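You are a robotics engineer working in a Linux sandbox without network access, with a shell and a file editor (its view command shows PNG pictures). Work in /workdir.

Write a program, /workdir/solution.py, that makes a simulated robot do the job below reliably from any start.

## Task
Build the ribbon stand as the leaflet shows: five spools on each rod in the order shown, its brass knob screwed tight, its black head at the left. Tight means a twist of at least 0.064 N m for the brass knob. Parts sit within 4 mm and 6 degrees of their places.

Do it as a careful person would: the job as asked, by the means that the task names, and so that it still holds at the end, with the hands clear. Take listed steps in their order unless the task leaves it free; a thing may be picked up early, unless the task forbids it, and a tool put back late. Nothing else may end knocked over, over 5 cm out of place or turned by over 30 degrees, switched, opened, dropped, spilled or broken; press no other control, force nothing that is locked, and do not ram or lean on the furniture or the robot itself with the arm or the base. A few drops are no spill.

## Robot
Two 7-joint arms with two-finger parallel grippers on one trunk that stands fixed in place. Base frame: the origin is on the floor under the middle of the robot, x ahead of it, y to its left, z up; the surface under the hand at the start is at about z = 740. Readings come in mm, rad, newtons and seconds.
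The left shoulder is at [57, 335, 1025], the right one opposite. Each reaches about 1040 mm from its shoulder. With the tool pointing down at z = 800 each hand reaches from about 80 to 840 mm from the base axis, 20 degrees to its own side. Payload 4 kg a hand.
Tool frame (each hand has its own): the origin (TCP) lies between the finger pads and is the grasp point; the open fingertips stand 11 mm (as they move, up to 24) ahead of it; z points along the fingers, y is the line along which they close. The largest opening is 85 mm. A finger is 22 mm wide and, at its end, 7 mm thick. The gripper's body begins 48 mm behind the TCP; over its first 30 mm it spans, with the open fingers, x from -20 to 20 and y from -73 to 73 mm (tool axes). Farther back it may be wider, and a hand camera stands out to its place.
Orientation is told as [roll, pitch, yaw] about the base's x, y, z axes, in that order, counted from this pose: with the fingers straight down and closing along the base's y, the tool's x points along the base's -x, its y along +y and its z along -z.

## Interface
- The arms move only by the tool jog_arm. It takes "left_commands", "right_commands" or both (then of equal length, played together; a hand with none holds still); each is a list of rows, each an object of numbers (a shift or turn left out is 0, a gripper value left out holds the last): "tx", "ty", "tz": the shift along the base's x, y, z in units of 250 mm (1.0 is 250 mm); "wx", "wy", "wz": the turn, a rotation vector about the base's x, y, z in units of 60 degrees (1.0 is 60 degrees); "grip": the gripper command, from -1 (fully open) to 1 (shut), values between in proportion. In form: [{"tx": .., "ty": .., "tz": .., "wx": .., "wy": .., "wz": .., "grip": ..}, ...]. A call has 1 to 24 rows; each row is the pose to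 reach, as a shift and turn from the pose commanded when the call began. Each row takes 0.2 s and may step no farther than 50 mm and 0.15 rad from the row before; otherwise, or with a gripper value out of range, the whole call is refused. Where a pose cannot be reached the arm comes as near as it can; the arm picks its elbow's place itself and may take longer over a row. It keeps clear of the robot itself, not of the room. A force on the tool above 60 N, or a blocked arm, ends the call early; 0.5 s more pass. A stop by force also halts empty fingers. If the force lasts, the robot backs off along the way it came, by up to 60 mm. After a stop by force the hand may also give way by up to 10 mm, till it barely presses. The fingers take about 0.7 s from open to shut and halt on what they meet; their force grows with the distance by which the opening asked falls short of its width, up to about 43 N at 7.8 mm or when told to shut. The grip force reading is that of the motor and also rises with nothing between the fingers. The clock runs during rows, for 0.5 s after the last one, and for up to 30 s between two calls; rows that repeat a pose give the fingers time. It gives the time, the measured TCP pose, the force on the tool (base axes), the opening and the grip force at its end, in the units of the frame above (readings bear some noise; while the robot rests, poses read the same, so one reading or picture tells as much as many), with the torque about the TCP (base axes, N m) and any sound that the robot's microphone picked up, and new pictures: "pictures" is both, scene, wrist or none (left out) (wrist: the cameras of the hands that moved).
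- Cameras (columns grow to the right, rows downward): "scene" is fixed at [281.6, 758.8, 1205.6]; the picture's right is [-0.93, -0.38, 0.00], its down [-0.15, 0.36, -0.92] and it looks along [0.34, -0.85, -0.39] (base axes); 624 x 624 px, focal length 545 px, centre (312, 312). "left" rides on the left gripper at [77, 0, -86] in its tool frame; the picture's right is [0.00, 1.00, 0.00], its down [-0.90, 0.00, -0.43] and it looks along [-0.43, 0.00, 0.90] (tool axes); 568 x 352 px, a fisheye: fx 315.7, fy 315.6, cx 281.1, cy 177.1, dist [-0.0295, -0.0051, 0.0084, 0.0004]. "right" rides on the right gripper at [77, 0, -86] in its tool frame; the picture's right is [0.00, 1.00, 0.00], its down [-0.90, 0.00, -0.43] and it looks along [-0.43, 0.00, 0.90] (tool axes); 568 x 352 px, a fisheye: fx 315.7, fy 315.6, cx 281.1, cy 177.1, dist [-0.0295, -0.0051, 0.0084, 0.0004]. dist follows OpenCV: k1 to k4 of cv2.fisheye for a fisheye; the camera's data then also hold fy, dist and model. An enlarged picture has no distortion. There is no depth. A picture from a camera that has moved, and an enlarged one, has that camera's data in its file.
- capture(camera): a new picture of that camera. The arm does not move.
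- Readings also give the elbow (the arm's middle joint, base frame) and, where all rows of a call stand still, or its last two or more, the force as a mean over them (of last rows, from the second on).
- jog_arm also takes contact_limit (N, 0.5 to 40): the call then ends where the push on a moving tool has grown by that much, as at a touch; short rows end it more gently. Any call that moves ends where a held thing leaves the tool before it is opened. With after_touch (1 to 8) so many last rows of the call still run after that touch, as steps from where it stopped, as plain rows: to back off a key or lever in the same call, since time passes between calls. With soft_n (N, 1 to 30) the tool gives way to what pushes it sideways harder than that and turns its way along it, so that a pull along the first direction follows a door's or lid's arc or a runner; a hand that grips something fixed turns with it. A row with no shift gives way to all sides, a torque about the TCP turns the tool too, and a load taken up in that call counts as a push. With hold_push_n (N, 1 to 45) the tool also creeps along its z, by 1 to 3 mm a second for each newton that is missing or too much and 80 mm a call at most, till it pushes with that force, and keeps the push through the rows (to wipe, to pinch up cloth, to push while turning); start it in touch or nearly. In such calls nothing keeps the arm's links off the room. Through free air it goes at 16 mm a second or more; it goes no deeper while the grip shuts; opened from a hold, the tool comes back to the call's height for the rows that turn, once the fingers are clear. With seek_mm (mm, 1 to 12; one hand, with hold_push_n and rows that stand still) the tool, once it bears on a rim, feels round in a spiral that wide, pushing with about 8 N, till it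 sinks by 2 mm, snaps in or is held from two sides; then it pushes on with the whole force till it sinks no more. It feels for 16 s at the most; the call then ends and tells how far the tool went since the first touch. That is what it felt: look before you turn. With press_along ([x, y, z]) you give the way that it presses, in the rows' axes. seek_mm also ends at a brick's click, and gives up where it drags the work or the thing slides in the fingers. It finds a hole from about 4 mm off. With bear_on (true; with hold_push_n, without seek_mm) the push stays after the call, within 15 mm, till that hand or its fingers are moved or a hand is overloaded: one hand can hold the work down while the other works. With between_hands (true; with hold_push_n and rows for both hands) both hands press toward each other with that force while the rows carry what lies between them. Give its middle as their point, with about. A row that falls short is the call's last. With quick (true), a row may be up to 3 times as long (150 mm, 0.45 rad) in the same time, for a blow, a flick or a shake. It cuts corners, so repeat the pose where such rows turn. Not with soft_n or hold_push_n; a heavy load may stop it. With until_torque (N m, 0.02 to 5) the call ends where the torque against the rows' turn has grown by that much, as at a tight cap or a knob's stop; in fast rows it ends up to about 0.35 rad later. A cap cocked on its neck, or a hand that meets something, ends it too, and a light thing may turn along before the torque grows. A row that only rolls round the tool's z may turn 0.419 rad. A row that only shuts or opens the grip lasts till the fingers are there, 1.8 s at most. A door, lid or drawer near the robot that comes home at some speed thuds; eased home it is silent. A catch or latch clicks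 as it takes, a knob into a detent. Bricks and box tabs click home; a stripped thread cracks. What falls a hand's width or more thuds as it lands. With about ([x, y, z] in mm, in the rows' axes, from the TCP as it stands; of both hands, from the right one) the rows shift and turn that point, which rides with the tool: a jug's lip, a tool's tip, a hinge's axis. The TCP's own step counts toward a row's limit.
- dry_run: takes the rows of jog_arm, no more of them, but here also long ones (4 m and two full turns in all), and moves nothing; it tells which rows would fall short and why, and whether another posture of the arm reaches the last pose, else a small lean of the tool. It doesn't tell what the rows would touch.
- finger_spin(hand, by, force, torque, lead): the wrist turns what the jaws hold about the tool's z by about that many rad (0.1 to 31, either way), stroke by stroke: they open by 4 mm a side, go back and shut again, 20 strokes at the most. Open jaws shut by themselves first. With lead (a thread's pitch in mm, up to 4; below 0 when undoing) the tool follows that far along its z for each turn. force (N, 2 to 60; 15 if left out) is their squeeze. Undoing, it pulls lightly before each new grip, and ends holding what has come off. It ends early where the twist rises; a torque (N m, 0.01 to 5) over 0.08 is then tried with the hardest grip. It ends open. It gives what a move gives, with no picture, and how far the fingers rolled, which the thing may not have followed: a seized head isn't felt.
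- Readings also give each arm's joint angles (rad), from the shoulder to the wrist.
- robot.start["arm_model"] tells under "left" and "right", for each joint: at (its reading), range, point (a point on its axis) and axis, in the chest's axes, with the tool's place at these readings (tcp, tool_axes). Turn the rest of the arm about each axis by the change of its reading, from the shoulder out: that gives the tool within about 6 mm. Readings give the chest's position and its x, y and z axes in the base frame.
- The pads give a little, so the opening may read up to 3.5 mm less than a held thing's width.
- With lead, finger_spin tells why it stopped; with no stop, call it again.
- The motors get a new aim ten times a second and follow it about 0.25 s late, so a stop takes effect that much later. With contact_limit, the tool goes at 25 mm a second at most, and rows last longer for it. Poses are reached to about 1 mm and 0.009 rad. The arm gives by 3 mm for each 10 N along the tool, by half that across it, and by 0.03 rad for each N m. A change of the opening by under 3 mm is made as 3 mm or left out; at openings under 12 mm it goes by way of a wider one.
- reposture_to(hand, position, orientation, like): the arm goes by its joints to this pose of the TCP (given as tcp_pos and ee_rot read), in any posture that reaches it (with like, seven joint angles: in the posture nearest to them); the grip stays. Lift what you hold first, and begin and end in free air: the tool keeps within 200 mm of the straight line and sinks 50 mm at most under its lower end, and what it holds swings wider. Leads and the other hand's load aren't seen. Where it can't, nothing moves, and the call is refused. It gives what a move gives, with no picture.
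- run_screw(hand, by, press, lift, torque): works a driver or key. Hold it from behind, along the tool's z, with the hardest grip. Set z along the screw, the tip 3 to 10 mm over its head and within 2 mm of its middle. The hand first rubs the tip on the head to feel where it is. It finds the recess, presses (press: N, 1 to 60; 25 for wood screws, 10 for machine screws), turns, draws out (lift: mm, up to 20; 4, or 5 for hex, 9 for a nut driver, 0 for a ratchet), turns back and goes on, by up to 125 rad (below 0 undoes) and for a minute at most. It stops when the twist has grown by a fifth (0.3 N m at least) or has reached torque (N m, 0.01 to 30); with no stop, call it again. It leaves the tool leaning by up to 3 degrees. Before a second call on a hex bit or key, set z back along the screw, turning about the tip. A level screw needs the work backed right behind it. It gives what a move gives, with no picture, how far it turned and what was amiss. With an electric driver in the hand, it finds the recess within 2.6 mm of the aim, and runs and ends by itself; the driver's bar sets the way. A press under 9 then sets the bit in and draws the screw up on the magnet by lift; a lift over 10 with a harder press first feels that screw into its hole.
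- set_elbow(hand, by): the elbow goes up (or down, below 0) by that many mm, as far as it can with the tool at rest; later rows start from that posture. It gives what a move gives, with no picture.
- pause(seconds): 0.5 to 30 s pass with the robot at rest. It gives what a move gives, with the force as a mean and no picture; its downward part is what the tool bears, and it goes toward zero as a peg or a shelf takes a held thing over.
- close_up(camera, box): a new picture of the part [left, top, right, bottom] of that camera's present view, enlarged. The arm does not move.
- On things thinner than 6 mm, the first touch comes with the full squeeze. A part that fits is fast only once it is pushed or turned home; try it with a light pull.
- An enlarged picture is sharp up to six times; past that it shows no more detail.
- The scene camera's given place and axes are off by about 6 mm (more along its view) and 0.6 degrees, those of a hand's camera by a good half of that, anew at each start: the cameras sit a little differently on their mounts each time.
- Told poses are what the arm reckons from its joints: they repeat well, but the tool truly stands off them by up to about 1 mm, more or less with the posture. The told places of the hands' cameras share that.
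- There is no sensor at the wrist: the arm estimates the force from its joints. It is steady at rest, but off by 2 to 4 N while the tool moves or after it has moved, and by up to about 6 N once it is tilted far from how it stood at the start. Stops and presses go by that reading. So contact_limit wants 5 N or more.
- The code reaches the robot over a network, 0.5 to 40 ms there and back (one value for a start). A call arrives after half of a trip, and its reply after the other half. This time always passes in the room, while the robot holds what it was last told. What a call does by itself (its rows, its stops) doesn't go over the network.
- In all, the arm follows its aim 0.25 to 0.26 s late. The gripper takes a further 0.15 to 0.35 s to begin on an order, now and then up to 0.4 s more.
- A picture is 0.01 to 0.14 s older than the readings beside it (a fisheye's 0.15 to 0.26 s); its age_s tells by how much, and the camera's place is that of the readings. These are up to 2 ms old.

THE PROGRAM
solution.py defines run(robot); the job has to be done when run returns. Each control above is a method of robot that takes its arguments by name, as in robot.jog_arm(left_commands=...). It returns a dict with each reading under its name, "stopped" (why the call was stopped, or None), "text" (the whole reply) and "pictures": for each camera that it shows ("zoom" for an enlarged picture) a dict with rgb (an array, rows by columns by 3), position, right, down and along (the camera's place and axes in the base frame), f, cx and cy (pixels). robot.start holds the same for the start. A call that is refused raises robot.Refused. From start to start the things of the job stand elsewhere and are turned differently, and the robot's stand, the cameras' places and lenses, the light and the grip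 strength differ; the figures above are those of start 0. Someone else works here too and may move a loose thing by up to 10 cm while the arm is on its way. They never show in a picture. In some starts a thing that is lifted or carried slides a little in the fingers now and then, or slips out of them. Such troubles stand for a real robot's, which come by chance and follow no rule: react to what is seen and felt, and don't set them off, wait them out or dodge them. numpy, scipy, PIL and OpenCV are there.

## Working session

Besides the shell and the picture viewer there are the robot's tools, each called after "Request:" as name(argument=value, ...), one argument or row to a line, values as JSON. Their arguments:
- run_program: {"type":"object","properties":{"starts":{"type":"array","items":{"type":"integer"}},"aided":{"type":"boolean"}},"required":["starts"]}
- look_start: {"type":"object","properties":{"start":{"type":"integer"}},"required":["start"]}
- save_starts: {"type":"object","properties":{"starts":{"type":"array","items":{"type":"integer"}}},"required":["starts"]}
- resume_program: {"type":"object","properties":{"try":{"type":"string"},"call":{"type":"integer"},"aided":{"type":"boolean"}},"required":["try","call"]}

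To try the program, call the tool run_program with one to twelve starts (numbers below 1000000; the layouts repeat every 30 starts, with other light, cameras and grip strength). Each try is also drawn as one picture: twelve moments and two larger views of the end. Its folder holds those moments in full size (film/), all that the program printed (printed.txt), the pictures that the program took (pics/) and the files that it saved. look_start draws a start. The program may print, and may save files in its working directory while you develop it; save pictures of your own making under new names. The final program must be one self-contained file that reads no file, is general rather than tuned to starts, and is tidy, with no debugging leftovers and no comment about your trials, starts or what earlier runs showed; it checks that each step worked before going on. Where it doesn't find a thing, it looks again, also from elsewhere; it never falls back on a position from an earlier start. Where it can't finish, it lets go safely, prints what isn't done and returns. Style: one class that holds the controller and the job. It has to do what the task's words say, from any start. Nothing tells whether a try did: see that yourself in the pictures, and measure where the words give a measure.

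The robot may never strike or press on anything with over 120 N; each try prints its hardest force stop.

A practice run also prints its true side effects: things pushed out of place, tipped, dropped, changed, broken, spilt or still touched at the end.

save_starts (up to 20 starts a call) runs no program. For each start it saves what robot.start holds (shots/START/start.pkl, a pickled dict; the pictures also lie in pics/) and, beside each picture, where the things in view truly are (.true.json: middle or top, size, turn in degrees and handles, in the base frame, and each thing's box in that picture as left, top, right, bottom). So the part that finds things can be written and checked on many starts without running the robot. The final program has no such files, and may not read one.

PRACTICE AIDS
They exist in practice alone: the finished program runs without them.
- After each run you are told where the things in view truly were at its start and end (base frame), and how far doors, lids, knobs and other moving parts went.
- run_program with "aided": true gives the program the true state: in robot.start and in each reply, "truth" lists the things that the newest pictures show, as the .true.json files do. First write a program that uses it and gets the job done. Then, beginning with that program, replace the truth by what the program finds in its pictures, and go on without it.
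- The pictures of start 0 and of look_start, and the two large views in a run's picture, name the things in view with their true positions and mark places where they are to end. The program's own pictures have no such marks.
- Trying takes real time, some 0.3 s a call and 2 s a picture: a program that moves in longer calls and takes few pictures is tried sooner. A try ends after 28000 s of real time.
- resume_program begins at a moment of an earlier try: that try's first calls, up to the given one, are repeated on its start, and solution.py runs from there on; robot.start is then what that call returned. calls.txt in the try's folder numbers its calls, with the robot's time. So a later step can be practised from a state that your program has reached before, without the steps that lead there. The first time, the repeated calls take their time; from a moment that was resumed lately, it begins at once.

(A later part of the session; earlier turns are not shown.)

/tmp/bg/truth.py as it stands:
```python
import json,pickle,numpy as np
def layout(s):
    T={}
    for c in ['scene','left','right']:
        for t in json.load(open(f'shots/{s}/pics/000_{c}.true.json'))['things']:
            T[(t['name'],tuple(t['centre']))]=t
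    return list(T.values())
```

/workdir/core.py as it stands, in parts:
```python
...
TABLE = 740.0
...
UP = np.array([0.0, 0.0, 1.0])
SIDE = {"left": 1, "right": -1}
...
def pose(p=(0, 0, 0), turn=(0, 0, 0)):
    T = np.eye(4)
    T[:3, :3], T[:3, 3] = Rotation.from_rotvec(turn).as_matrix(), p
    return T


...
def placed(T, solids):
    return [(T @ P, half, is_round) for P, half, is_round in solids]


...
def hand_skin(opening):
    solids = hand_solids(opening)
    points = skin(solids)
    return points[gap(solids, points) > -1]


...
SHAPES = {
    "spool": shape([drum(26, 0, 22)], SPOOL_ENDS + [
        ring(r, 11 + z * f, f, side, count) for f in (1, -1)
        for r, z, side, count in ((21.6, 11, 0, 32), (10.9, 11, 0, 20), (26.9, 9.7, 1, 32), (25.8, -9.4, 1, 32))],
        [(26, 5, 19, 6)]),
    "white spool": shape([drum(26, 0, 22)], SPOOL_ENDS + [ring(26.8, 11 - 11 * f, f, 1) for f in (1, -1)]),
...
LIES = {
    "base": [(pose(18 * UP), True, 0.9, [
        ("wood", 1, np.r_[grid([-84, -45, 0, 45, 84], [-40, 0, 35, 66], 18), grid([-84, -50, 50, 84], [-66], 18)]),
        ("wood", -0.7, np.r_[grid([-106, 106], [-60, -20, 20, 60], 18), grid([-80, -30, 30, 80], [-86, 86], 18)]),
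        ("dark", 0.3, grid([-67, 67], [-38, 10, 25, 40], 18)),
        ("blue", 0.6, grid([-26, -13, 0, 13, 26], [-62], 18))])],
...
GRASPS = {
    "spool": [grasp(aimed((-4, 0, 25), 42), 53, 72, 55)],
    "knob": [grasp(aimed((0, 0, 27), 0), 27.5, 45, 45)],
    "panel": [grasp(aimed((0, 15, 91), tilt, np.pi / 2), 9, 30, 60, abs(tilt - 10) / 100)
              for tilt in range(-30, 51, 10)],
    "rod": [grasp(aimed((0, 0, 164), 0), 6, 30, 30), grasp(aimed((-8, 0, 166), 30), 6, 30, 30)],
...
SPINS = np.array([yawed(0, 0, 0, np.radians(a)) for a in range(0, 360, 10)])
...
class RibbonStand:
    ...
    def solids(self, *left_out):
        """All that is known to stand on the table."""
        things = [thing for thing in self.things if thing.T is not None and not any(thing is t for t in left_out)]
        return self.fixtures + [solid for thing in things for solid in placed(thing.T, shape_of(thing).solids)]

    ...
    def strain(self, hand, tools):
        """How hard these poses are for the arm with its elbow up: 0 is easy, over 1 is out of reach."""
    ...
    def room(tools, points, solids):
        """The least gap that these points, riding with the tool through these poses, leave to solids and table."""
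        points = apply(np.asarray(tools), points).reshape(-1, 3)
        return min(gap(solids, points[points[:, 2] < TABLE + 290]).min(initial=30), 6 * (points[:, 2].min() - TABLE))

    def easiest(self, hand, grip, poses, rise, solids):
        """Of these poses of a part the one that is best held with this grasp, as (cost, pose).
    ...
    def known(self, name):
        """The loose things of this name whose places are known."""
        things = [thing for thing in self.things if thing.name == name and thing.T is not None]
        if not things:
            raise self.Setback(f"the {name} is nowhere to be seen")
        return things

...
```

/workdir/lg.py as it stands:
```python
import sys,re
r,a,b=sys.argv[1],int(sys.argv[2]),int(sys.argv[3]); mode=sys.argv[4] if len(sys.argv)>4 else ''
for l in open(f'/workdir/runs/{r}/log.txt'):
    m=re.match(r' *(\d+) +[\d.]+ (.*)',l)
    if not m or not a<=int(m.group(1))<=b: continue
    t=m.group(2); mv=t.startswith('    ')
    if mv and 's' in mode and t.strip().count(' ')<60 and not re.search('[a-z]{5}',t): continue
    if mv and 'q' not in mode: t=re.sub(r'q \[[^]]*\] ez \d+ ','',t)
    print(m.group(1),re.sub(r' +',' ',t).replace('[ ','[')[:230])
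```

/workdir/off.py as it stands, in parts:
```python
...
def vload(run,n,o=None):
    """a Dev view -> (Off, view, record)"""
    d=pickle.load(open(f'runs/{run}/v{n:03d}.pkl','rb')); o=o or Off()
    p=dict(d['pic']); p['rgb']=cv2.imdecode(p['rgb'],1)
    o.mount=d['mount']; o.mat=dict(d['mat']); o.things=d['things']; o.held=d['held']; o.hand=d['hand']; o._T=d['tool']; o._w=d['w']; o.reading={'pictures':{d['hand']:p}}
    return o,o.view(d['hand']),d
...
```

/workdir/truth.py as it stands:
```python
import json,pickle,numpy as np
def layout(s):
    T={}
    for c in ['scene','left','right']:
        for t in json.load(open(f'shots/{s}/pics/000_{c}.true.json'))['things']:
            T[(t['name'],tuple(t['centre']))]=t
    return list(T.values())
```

```bash
cd /workdir; echo == 13; python3 lg.py 026_start13 135 222 | grep -v " n1 err"
```

```text
== 13
135  l n12 err [-0.4 0. -0.2] [1 -1 1] p [532 84 962] F [0.4, -0.1, -1.1] Tz 0.02 w 27.6 
136  l n11 err [0.4 0. 0.1] [-7 3 4] p [537 48 938] F [0.2, -0.6, -2.2] Tz 0.01 w 27.6 
136  refit v37 knob 0.8 share0 0.88 max 0.91 [0.8 -0.2 0. ] [0 1 0] TRUTH [0.4 0.8 0.1] yaw 50.2 -126.0 tilt 0.3 1
136  confirm v37 front rod +5 share0 0.67 max 0.67 [1.1 0. 0. ] TRUTH [0.4 0.7 0. ] yaw 0.0 -55.0 tilt 0.0 0
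136 > lower . 14 5
137  l n2 err [-0.5 -0.7 0.3] [8 -4 -3] p [563 77 938] F [1.1, -0.8, -2.0] Tz 0.02 w 27.6 
138  l n2 err [-0. 1.1 -0.3] [-5 1 -3] p [563 79 927] F [1.3, -1.0, -0.9] Tz 0.01 w 27.6 
139  l n3 err [0.7 -0.7 2.9] [-3 2 5] p [564 77 916] F [0.0, -0.8, 2.5] Tz 0.02 w 27.6 
139 < lower 2.9
139 > wind . 8
140  l n18 err [1.1 -1. -1.5] [-2 0 2] p [565 76 914] F [-0.9, -0.1, 7.4] Tz 0.02 w 27.6 
141 < wind 7.4
142  l n3 err [-0.1 0.4 -0.1] [0 2 1] p [564 78 915] F [-0.1, -1.4, 0.7] Tz 0.01 w 27.6 
143  l n3 err [-0.2 -0.4 -1.6] [4 3 0] p [563 77 921] F [-0.8, 0.5, -3.4] Tz -0.06 w 27.6 
144  l n2 err [0. 0.4 -0.2] [3 3 2] p [564 78 915] F [-1.3, 0.1, -2.0] Tz 0.03 w 27.6 
144  hangs [0.149 0.299]
146  l n5 err [-0.2 -0.3 -0.2] [-2 -1 0] p [564 78 960] F [0.3, -0.4, -1.7] Tz -0.13 w 45.3 
146  confirm v40 knob +0 share0 0.91 max 0.91 [0.3 -0.5 0. ] TRUTH [-0.3 0.3 0. ] yaw 0.0 8.0 tilt 0.0 0
146 > tighten front rod
147  l p [564 78 960] F [0.2, -0.3, -1.2] Tz -0.06 w 45.3 left hand out of reach, approached as far as the arm can: row 1
148  l n12 err [0. -0.1 0.3] [1 -6 2] p [564 78 960] F [0.2, -0.5, -1.2] Tz -0.02 w 45.3 
149  l n12 err [0.8 0.3 -0.4] [-6 4 4] p [564 79 959] F [0.7, 0.0, -0.8] Tz 0.02 w 45.3 
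150  l n6 err [-0.5 0.3 0.7] [0 -4 -6] p [563 79 959] F [0.4, 0.2, -0.4] Tz -0.01 w 45.3 
150  confirm v41 front rod +6 share0 0.75 max 0.75 [0.6 -0.4 0. ] TRUTH [0. 0.4 0. ] yaw 0.0 -56.0 tilt 0.0 0
151  l n5 err [-0. 0.1 -0.5] [2 -2 4] p [564 78 918] F [1.1, -0.4, -0.1] Tz 0.04 w 45.3 
152  l n11 err [0.3 0.1 -0.3] [-4 -3 2] p [564 78 918] F [1.0, -0.7, -0.8] Tz 0.0 w 45.3 
153 > wind . 15
154  l n23 err [1.2 -1.9 -10.5] [-6 -7 2] p [565 76 908] F [-0.4, -0.1, 13.5] Tz 0.02 w 27.6 
155 < wind 13.5
157  l n23 err [-0.3 0.2 0.1] [3 4 0] p [564 79 918] F [-0.8, -0.2, -0.7] Tz -0.07 w 38.1 
158 > wind . 15
159  l n23 err [0.9 -1.7 -9. ] [-4 -12 -4] p [565 77 909] F [-2.0, 0.3, 12.6] Tz -0.05 w 27.3 
160 < wind 12.6
162  l n23 err [0.1 -0.1 -0.3] [2 -7 4] p [564 78 918] F [0.3, -0.6, -0.4] Tz 0.02 w 38.1 
163 > wind . 15
164  l n23 err [2. -1.8 -10.2] [-6 -7 2] p [566 77 908] F [-0.9, 1.3, 14.8] Tz -0.08 w 27.3 
165 < wind 14.8
167  l n23 err [-0.5 1.8 -2.6] [7 -2 4] p [564 80 915] F [-0.4, -0.4, -0.2] Tz 0.03 w 38.1 
168 > wind . 15
169  l n23 err [1.7 -2. -11.3] [-4 -9 -4] p [566 76 907] F [-0.4, -0.1, 14.8] Tz -0.03 w 27.3 
170 < wind 14.8
172  l n23 err [-0.4 -0.2 -0.2] [1 3 4] p [564 78 918] F [1.2, -0.4, -0.9] Tz 0.04 w 38.1 
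173 > wind . 15
174  l n23 err [2.1 -1.2 -9.9] [-8 -15 0] p [566 77 908] F [-0.6, 0.1, 14.5] Tz -0.07 w 27.3 
175 < wind 14.5
177  l n23 err [0.2 0.1 0.5] [3 2 4] p [564 78 918] F [1.0, -0.1, -0.6] Tz -0.01 w 38.1 
178 > wind . 15
179  l n23 err [1. -2.2 -8.9] [-4 -14 1] p [565 76 909] F [-0.1, 0.3, 14.6] Tz 0.04 w 27.3 
180 < wind 14.6
182  l n23 err [-0.6 1.5 -2.2] [7 -2 2] p [563 80 916] F [-0.4, 0.3, -2.0] Tz 0.04 w 38.1 
183 > wind . 15
184  l n23 err [1.9 -1.2 -15.5] [-8 -11 3] p [566 77 902] F [1.8, -0.4, 12.0] Tz -0.01 w 27.6 
185 < wind 12.0
187  l n23 err [0.3 0.2 0.1] [-9 1 0] p [564 79 918] F [1.0, -0.7, -0.1] Tz 0.02 w 38.1 
188 > wind . 15
189  l n23 err [1.5 -2.3 -16.7] [-2 -7 2] p [566 76 901] F [0.9, -1.1, 15.3] Tz 0.13 w 27.3 
190 < wind 15.3
193  l n5 err [-0.3 0.1 -1.1] [0 0 0] p [564 78 938] F [-0.1, 0.3, -0.4] Tz -0.01 w 45.3 
194  l n15 err [0.1 -0.1 -0.4] [-1 -2 -1] p [564 78 958] F [0.6, -0.8, -0.3] Tz 0.01 w 45.3 
194  fit v42 edges 256 share 0.53 d [4.1 -1.6 0.9] [0 0 0] z 145.9
194 SETBACK the knob doesn't screw down
194 > tighten front rod
195  l n7 err [-0. -0.2 0.1] [-1 -4 -2] p [564 78 958] F [0.3, -0.5, -0.9] Tz -0.03 w 45.3 
195  confirm v44 front rod +6 share0 0.44 max 0.74 [8.1 -1.3 0. ] TRUTH [2.2 1.1 0. ] yaw 0.0 -87.0 tilt 0.0 0
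196  l n5 err [0.2 0.5 -0.1] [-2 2 2] p [572 78 918] F [1.0, -0.8, 0.1] Tz 0.08 w 45.3 
197  l n11 err [-0.1 -0.4 0.2] [1 3 -1] p [572 77 918] F [0.6, -0.3, -1.0] Tz 0.0 w 45.3 
198 > wind . 15
199  l n23 err [2.6 -2. -15.9] [-8 -13 7] p [575 75 902] F [-0.5, -0.6, 13.5] Tz 0.07 w 27.3 
200 < wind 13.5
202  l n23 err [-0.2 0.4 0.3] [1 3 -1] p [572 78 918] F [-0.3, -1.5, 0.1] Tz 0.03 w 38.1 
203 > wind . 15
204  l n23 err [2.5 -1.5 -16.4] [-1 -9 10] p [575 76 902] F [0.1, -0.1, 14.7] Tz 0.14 w 27.3 
205 < wind 14.7
207  l n23 err [-1.4 1.3 -3.5] [5 1 1] p [571 78 914] F [-0.3, 0.5, -0.3] Tz 0.05 w 38.1 
208 > wind . 15
209  l n23 err [3. -2.6 -16.4] [-9 -10 3] p [575 74 902] F [0.9, -1.3, 14.1] Tz 0.05 w 27.3 
210 < wind 14.1
212  l n23 err [-1.8 2. -3.8] [13 -11 -6] p [570 79 914] F [0.9, 0.4, -0.6] Tz -0.02 w 38.1 
213 > wind . 15
214  l n23 err [2.8 -1. -13.7] [-6 -16 7] p [575 76 904] F [1.0, 1.4, 13.0] Tz 0.04 w 27.3 
215 < wind 13.0
217  l n23 err [-1.4 -0.3 -2.9] [8 -4 -3] p [571 77 915] F [0.6, 0.1, -0.6] Tz 0.03 w 38.1 heard: thud
218  lose front rod [572. 77. 740.]
220  l n4 err [-0.2 0.3 0. ] [0 0 0] p [571 77 955] F [0.1, -1.7, -1.3] Tz -0.03 w 45.3 
220 SETBACK the fingers missed the front rod
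220 > look_at .
221  l p [571 77 955] F [0.5, -1.0, -0.8] Tz -0.06 w 45.3 left hand out of reach, approached as far as the arm can: row 1
222  l n12 err [0.1 -0.2 -0.2] [-2 -4 0] p [566 83 970] F [0.2, -0.8, -0.8] Tz 0.03 w 85.2 
```

```bash
cd /workdir; python3 lg.py 026_start16 0 400 | grep -v "^[0-9]*  [lr] " | grep -v "> wind\|< wind\|> lower\|< lower" | cut -c1-170 | awk '$1>=222 && $1<=290 || $1>=355' | head -70; cat /tmp/var.txt | cut -c1-250 | grep -v "short 0 elb [0-9]* rep 0 flips 0"; wc -l /tmp/var.txt
```

```text
227  fit v48 edges 256 share 0.64 d [3.1 -0.8 2.7] [0 0 0] z 147.7
227 SETBACK the knob doesn't screw down
227 > tighten front rod
228  confirm v50 front rod +6 share0 0.76 max 0.76 [7.2 -1.3 0. ] TRUTH [2.4 0.2 0. ] yaw 0.0 -19.0 tilt 0.0 0
272  fit v51 edges 256 share 0.85 d [3.4 -0.9 -2. ] [0 0 0] z 143.0
272 > mount_on base front rod . .
272 > take front rod left cost 0.94 tilt 88
275  confirm v53 front rod +6 share0 0.80 max 0.80 [-0.4 0.3 0. ] TRUTH [-0.6 1.7 0. ] yaw -100.0 154.0 tilt 0.0 0
281  refit v54 front rod 6.0 share0 0.35 max 0.91 [-5.2 0.4 3.1] [0 22 9] TRUTH [0.9 0.5 0.4] yaw 23.8 -154.0 tilt 89.2 89
282  refit v55 front rod 0.1 share0 0.89 max 0.90 [0.1 -0. -0.1] [0 1 -1] TRUTH [0.6 0.2 0.1] yaw 26.5 -153.0 tilt 90.0 90
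282  confirm v55 base +2 share0 0.91 max 0.91 [0.5 0.5 0. ] TRUTH [-0.1 1. 0. ] yaw -63.6 -63.0 tilt 0.0 0
287  confirm v56 front rod +6 share0 0.60 max 0.60 [-0.2 -0.7 0. ] TRUTH [-0. 0.2 1. ] yaw 26.7 -153.0 tilt 90.0 90
287 > choose_rod rear rod . ('black', 'blue', 'purple', 'pink', 'white')
287 > make_way rod .
287 > mount_on rear rod black . .
287 > take black right cost 1.24 tilt 42
358  confirm v68 pink +0 share0 0.90 max 0.90 [0. 0. 0.] TRUTH [0. 0.1 0. ] yaw 0.0 139.0 tilt 0.0 0
358 > mount_on rear rod white . .
358 > take white right cost 1.34 tilt 42
360  confirm v69 white +0 share0 0.90 max 0.90 [0.2 -0.4 0. ] TRUTH [0.4 0.6 0. ] yaw 70.0 -79.0 tilt 0.0 0
365  refit v70 white 1.3 share0 0.98 max 0.98 [0.7 0.3 -1.1] [0 1 0] TRUTH [-0.4 0.3 1. ] yaw 119.9 -29.0 tilt 0.6 1
365  confirm v70 rear rod +4 share0 0.71 max 0.71 [-0.1 0. 0. ] TRUTH [-0.1 1.1 0. ] yaw 0.0 -156.0 tilt 0.0 0
370  confirm v71 white +0 share0 0.83 max 0.83 [0.9 -0.2 0. ] TRUTH [-0.1 -0.1 0. ] yaw 0.0 -29.0 tilt 0.0 0
370 > mount_on rear rod knob . .
370 > make_way knob,rear rod .
370 SETBACK there is no way to bring the knob to the rear rod
370 > mount_on rear rod knob . .
370 > make_way knob,rear rod .
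370 SETBACK there is no way to bring the knob to the rear rod
370 > mount_on rear rod knob . .
370 > make_way knob,rear rod .
370 SETBACK there is no way to bring the knob to the rear rod
370 > mount_on rear rod knob . .
370 > make_way knob,rear rod .
370 SETBACK there is no way to bring the knob to the rear rod
370 > mount_on rear rod knob . .
370 > make_way knob,rear rod .
370 SETBACK there is no way to bring the knob to the rear rod
370 > mount_on rear rod knob . .
370 > make_way knob,rear rod .
370 SETBACK there is no way to bring the knob to the rear rod
370 > mount_on rear rod knob . .
370 > make_way knob,rear rod .
370 SETBACK there is no way to bring the knob to the rear rod
370 > mount_on rear rod knob . .
370 > make_way knob,rear rod .
370 SETBACK there is no way to bring the knob to the rear rod
370 > mount_on rear rod knob . .
370 > make_way knob,rear rod .
370 SETBACK there is no way to bring the knob to the rear rod
370 > mount_on rear rod knob . .
370 > make_way knob,rear rod .
370 SETBACK there is no way to bring the knob to the rear rod
370 > release
372 END real 1826
Stopped, as there is no way to bring the knob to the rear rod. Not done: starting the knob on the rear rod, tightening the knob on the rear rod, laying the rear rod into its notches.
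Stopped, as there is no way to bring the orange to the front rod. Not done: threading the orange spool, threading the yellow spool, threading the green spool, threading the teal spool, starting the knob on the front rod, tightening the knob on the fr
102 /tmp/var.txt
```

```bash
cd /workdir; cat t14.py; for r in 024_start7 026_start2 026_start16; do echo $r; python3 lg.py $r 0 400 | grep -A1 "> wind" | grep err | cut -c1-75 | head -19; done
```

```text
from off import *
import sys
ims=[]
for a in sys.argv[1:]:
    run,n=a.split(':'); o,v,d=vload(run,int(n))
    items=[(shape_of(t),t.T,o.solids(t)) for t in o.things if t.T is not None and t.kind!='groove' and ((o.held and t is o.held.thing) or (not o.held and length((t.T-v.tool)[:2,3])<120))]
    ims.append(draw(o,v,items,scale=1.5))
    print(a,[(t['name'],t['centre'],t['yaw'],t.get('tilt')) for t in d['truth'] or [] if length(np.array(t['centre'])-v.tool[:3,3])<110])
cv2.imwrite('v/a.png',np.vstack([np.hstack(ims[k:k+2]+[0*ims[0]]*(2-len(ims[k:k+2]))) for k in range(0,len(ims),2)]))
024_start7
99  l n12 err [-1. -1.2 -3. ] [1 -2 3] p [501 209 921] F [-0.2, -0.1, 6.1] 
110  l n24 err [1.9 -0.5 -3. ] [1 -6 1] p [503 209 915] F [-0.5, 1.3, 15.3]
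115  l n24 err [2.1 -0.4 -2.8] [-2 -2 7] p [502 209 916] F [-0.3, 0.8, 13.1
120  l n24 err [1.6 -0.5 -2.4] [-1 -8 0] p [502 208 916] F [-0.9, -0.2, 14.
125  l n24 err [2.3 -0.2 -3.3] [2 -6 0] p [503 209 915] F [-1.6, 1.0, 13.7]
130  l n24 err [2.4 -0.4 -3.1] [1 -7 4] p [503 208 915] F [-0.6, 1.2, 15.3]
135  l n24 err [1.8 -0.4 -3.1] [-4 -2 0] p [503 208 915] F [-0.6, 1.9, 13.0
140  l n24 err [1.6 -0.3 -2.8] [-3 -7 -1] p [502 208 916] F [0.0, 0.8, 13.3
145  l n24 err [1.8 -1.5 -3.8] [1 -5 2] p [503 207 915] F [0.0, -1.2, 14.3]
150  l n24 err [2.5 -0.4 -3.5] [-8 -9 0] p [503 208 914] F [-0.1, 0.1, 14.7
232  l n7 err [0.4 -0.1 -0.2] [-2 -4 -1] p [435 291 920] F [-0.6, -0.2, 8.7
244  l n24 err [1.4 -0.3 -2.4] [-1 -11 4] p [435 290 915] F [-2.3, -0.5, 17
249  l n24 err [1.4 0.4 -3.4] [-5 -6 4] p [435 291 914] F [-0.7, 1.3, 14.4]
254  l n24 err [1.7 0.8 -2.8] [5 -2 2] p [435 291 915] F [-0.1, 2.0, 15.4] 
259  l n24 err [1.2 0.6 -2.7] [-2 -10 -4] p [435 292 915] F [-1.6, 1.8, 14.
264  l n24 err [1.4 0.3 -2.7] [-3 -2 3] p [435 291 915] F [-1.1, 1.5, 14.6]
269  l n24 err [1.2 0. -3.9] [-2 -9 2] p [435 291 915] F [-0.7, 1.1, 14.7] 
274  l n24 err [1.5 -0.2 -3.4] [0 -8 2] p [435 291 915] F [-1.1, 0.7, 13.6]
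279  l n24 err [2.5 -0.1 -5.2] [-3 -11 5] p [436 291 913] F [-0.7, -0.4, 16
026_start2
128  l n14 err [-0.5 0.2 -0.7] [-5 -1 4] p [511 154 916] F [-1.4, 0.9, 6.0]
140  l n23 err [1.8 -0.3 -2.1] [-2 -9 1] p [512 152 916] F [-3.1, 2.2, 15.9
145  l n23 err [1.7 -0.3 -2.9] [-1 -5 -4] p [512 152 915] F [-1.7, 2.9, 11.
150  l n23 err [1.8 -0.7 -2.5] [0 -12 3] p [512 152 916] F [0.3, 3.5, 13.1]
155  l n23 err [2.1 -1. -3.9] [1 -5 1] p [512 151 914] F [-0.8, 3.6, 15.4] 
160  l n23 err [1.9 0. -2.8] [-6 -6 3] p [512 152 915] F [-0.4, 1.6, 15.4] 
165  l n23 err [1.3 -0.7 -3. ] [-2 -9 1] p [512 152 915] F [-0.4, 0.5, 13.9
170  l n23 err [2.3 -2. -3.8] [-2 -12 3] p [513 150 914] F [-1.6, 0.1, 16.1
175  l n23 err [2.5 -0.7 -3.5] [1 -9 -1] p [513 152 914] F [-0.8, 1.2, 11.6
180  l n23 err [2. -1.2 -3. ] [-3 -10 5] p [512 151 915] F [-2.0, 1.3, 15.7
287  l n12 err [0.1 -0.2 -2.5] [1 -5 4] p [458 224 915] F [-3.6, 0.1, 6.8] 
300  l n23 err [1.5 -0.6 -2. ] [2 -14 1] p [459 225 916] F [-2.8, 3.1, 15.0
305  l n23 err [2.1 -0.3 -2.4] [-2 -5 2] p [460 225 916] F [-0.5, 1.0, 13.8
310  l n23 err [1.8 -0.9 -2.6] [-1 -5 -3] p [459 225 915] F [-3.5, 0.7, 14.
315  l n23 err [1.4 -0.4 -2.5] [2 -1 -3] p [459 225 916] F [-3.5, 1.1, 14.4
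320  l n23 err [1.7 0.8 -3.2] [-2 -10 5] p [459 226 915] F [-0.8, 1.7, 16.2
325  l n23 err [2.1 0.9 -3.1] [-3 -6 6] p [460 226 915] F [-2.4, 2.3, 15.5]
330  l n23 err [2. -1.5 -3.6] [-5 -9 6] p [460 224 914] F [-5.1, -0.2, 16.1
335  l n23 err [3.1 -1. -4.1] [-1 -13 4] p [461 224 914] F [-3.5, 2.4, 15.0
026_start16
174  l n18 err [0.5 -0.5 -1. ] [-1 -2 6] p [582 96 915] F [-1.0, -0.2, 8.4]
187  l n23 err [1.4 -1.5 -0.8] [-3 -4 1] p [583 94 917] F [0.2, 0.8, 13.7] 
192  l n23 err [1.8 -1.6 -1. ] [-5 -5 4] p [583 94 917] F [-0.1, 1.5, 15.4]
197  l n23 err [1. -1.1 -0.9] [-6 -8 -3] p [582 94 917] F [0.4, 0.8, 14.3] 
202  l n23 err [1.3 -1.1 -0.9] [-2 0 1] p [582 94 917] F [-0.6, 0.0, 16.9] 
207  l n23 err [1. -1.4 -1.4] [-6 -8 -1] p [582 94 917] F [0.2, -0.9, 15.7]
212  l n23 err [1.5 -2. -1.5] [1 -9 -5] p [583 94 916] F [-0.2, 0.0, 14.7] 
217  l n23 err [1.7 -1.4 -1.2] [-9 -3 -1] p [583 94 917] F [-0.4, 0.0, 15.8
222  l n23 err [1.9 -1.8 -1. ] [-11 -9 4] p [583 94 917] F [0.0, -0.6, 15.5
232  l n23 err [0.1 -1.4 -0.9] [-4 -12 5] p [588 93 917] F [-0.9, 0.1, 17.4
237  l n23 err [2.1 -1.4 -0.8] [-8 -8 12] p [590 93 917] F [1.0, -0.7, 14.5
242  l n23 err [2.3 -1.6 -0.4] [-6 -10 3] p [591 93 918] F [0.8, 0.4, 15.9]
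247  l n23 err [1.7 -1.9 -0.9] [-6 -12 5] p [590 92 917] F [0.7, 0.5, 14.4]
252  l n23 err [2.6 -1.7 -1.8] [-3 -12 5] p [591 92 916] F [0.0, 0.9, 15.4]
257  l n23 err [1.1 -2.6 -1.3] [-6 -12 3] p [590 92 917] F [1.2, -0.2, 13.0
262  l n23 err [2. -2.2 -1.2] [-2 -9 3] p [590 92 917] F [0.7, 0.2, 15.4] T
267  l n23 err [1.6 -1.6 -2.7] [-10 -13 4] p [590 93 915] F [1.4, -0.2, 15.
```

```bash
cd /workdir; grep -h "fit v.*edges 256" runs/02[46]*/log.txt | cut -c1-100; grep -A1 Stopped /tmp/var.txt | cut -c1-330 | grep -v Stopped; cat > t21.py <<'E'
from off import *
o,v,d=vload('026_start16',71); o.fixtures=placed(pose((850,-20,TABLE))@LIES['leaflet'][0][0],SHAPES['leaflet'].solids)
for t in o.things: print(t.name,t.T[:3,3],len(t.parts))
k=o.known('knob')[0]; rod=o.known('rear rod')[0]; g=GRASPS['knob'][0]
for h in SIDE:
    print(h,o.easiest(h,g,k.T@SPINS,25,o.solids(k))[0],o.easiest(h,g,rod.T@pose(146*UP)@SPINS,25,o.solids(k))[0], o.strain(h,k.T@SPINS@g.tool).min(), o.strain(h,rod.T@pose(146*UP)@SPINS@g.tool).min())
    print([round(o.room([T@g.tool],hand_skin(45),o.solids(k)),1) for T in k.T@SPINS])
E
python3 t21.py; python3 t14.py 026_start9:32 026_start9:33 026_start9:34 026_start13:42
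```

```text
 145  394.8   fit v34 edges 256 share 0.7 d [ 0.2 -1.2  2.8] [0 0 0] z 147.8
 195  557.7   fit v36 edges 256 share 0.24 d [ 0.  -0.1 -0.2] [0 0 0] z 144.8
 245  722.4   fit v38 edges 256 share 0.28 d [-0.  -0.  -1.2] [0 0 0] z 143.8
 295  886.5   fit v40 edges 256 share 0.37 d [ 0.1 -0.2  4.5] [0 0 0] z 149.5
 345 1052.7   fit v42 edges 256 share 0.58 d [ 0.1 -0.   3.6] [0 0 0] z 148.6
 395 1218.6   fit v44 edges 256 share 0.51 d [ 0.2 -0.3  7.7] [0 0 0] z 152.7
 445 1384.7   fit v46 edges 256 share 0.34 d [ 0.  -0.3  4.4] [0 0 0] z 149.4
 495 1550.8   fit v48 edges 256 share 0.25 d [-0.  -0.   1.6] [0 0 0] z 146.6
 545 1716.3   fit v50 edges 256 share 0.49 d [0.2 0.  4.6] [0 0 0] z 149.6
 595 1884.1   fit v52 edges 256 share 0.52 d [-0.  -0.5  3.5] [0 0 0] z 148.5
 161  442.9   fit v39 edges 256 share 0.91 d [ 0.2 -0.4 -0.6] [0 0 0] z 144.4
 306  836.6   fit v68 edges 256 share 0.71 d [-0.  -0.9 -4.1] [0 0 0] z 140.9
 162  462.6   fit v39 edges 256 share 0.53 d [ 0.1 -0.1  3.6] [0 0 0] z 148.6
 212  626.7   fit v41 edges 256 share 0.79 d [-0.   0.7  1.4] [0 0 0] z 146.4
 262  791.1   fit v43 edges 256 share 0.76 d [0.2 0.5 2.5] [0 0 0] z 147.5
 312  955.9   fit v45 edges 256 share 0.52 d [ 0.  -0.3  3.8] [0 0 0] z 148.8
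 362 1122.0   fit v47 edges 256 share 0.24 d [-0.   0.1  0.9] [0 0 0] z 145.9
 412 1286.7   fit v49 edges 256 share 0.48 d [ 0.1 -0.   5.5] [0 0 0] z 150.5
 462 1452.4   fit v51 edges 256 share 0.63 d [0.3 0.2 4.9] [0 0 0] z 149.9
 512 1619.2   fit v53 edges 256 share 0.49 d [ 0.2 -0.2  7.7] [0 0 0] z 152.7
 562 1784.8   fit v55 edges 256 share 0.81 d [ 0.3 -0.4  2.4] [0 0 0] z 147.4
 612 1953.4   fit v57 edges 256 share 0.25 d [0.  0.2 4.6] [0 0 0] z 149.6
 154  410.7   fit v36 edges 256 share 0.9 d [-0.  -0.8 -1.6] [0 0 0] z 143.4
 288  778.6   fit v61 edges 256 share 0.6 d [-0.1 -0.2 -4.6] [0 0 0] z 140.4
 194  479.3   fit v42 edges 256 share 0.53 d [ 4.1 -1.6  0.9] [0 0 0] z 145.9
 227  557.0   fit v48 edges 256 share 0.64 d [ 3.1 -0.8  2.7] [0 0 0] z 147.7
 272  705.6   fit v51 edges 256 share 0.85 d [ 3.4 -0.9 -2. ] [0 0 0] z 143.0
 185  443.9   fit v41 edges 256 share 0.96 d [ 2.6  0.1 -1.2] [0 0 0] z 143.8
 340  829.3   fit v68 edges 256 share 0.9 d [ 1.1 -0.  -1.4] [0 0 0] z 143.6
15/2 llrrrrrlrrrrrr [250 there is no way to bring the knob to the rear rod]  | short 0 elb 9 rep 0 flips 0 q6 48@26 link 59@177 arms 223@188 body 11@46 easel 78@218 clock 499 t229
--
 1/4 lll [42 there is no way to bring the orange to the front rod]  | short 0 elb 2 rep 0 flips 0 q6 43@11 link 150@1 arms 270@1 body 17@41 easel 58@34 clock 81 t147
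base [585.94 -50.99 758.  ] 3
knob [ 859.85 -217.35  740.  ] 0
rear rod [416.94  90.1  740.  ] 4
white [416.94  90.1  856.  ] 0
left inf 0.7523025313775938 2.505593896417314 0.4128721881117555
[np.float64(-32.7), np.float64(-39.5), np.float64(-39.1), np.float64(-39.9), np.float64(-33.2), np.float64(-24.2), np.float64(-12.9), np.float64(-15.5), np.float64(-22.7), np.float64(-32.7), np.float64(-31.1), np.float64(-30.1), np.float64(-30.3), np.float64(-31.5), np.float64(-26.7), np.float64(-23.5), np.float64(-20.1), np.float64(-16.3), np.float64(-12.7), np.float64(-11.0), np.float64(-12.5), np.float64(-15.3), np.float64(-13.5), np.float64(-10.2), np.float64(-11.6), np.float64(-15.5), np.float64(-22.7), np.float64(-32.7), np.float64(-31.1), np.float64(-30.1), np.float64(-30.3), np.float64(-31.5), np.float64(-26.7), np.float64(-23.5), np.float64(-20.5), np.float64(-17.8)]
right inf 0.5160032192316075 1.5159298814846502 0.22524645056456993
[np.float64(-32.7), np.float64(-39.5), np.float64(-39.1), np.float64(-39.9), np.float64(-33.2), np.float64(-24.2), np.float64(-12.9), np.float64(-15.5), np.float64(-22.7), np.float64(-32.7), np.float64(-31.1), np.float64(-30.1), np.float64(-30.3), np.float64(-31.5), np.float64(-26.7), np.float64(-23.5), np.float64(-20.1), np.float64(-16.3), np.float64(-12.7), np.float64(-11.0), np.float64(-12.5), np.float64(-15.3), np.float64(-13.5), np.float64(-10.2), np.float64(-11.6), np.float64(-15.5), np.float64(-22.7), np.float64(-32.7), np.float64(-31.1), np.float64(-30.1), np.float64(-30.3), np.float64(-31.5), np.float64(-26.7), np.float64(-23.5), np.float64(-20.5), np.float64(-17.8)]
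026_start9:32 [('green ribbon spool', [436.0, 145.0, 845.0], 150.0, 0), ('teal ribbon spool', [436.0, 145.0, 867.0], -72.0, 0)]
026_start9:33 [('spool rod', [436.0, 146.0, 816.0], 72.0, 0), ('yellow ribbon spool', [436.0, 145.0, 823.0], 152.0, 0), ('green ribbon spool', [436.0, 144.0, 845.0], 149.0, 0), ('teal ribbon spool', [436.0, 144.0, 867.0], -74.0, 0)]
026_start9:34 [('spool rod', [435.0, 146.0, 824.0], 72.0, 0), ('yellow ribbon spool', [435.0, 145.0, 831.0], 152.0, 0), ('green ribbon spool', [436.0, 145.0, 853.0], 149.0, 0), ('teal ribbon spool', [436.0, 145.0, 875.0], -74.0, 0)]
026_start13:42 [('green ribbon spool', [570.0, 77.0, 845.0], 112.0, 0), ('teal ribbon spool', [570.0, 77.0, 867.0], 87.0, 0), ('brass knob', [570.0, 76.0, 897.0], -158.0, 0)]
```

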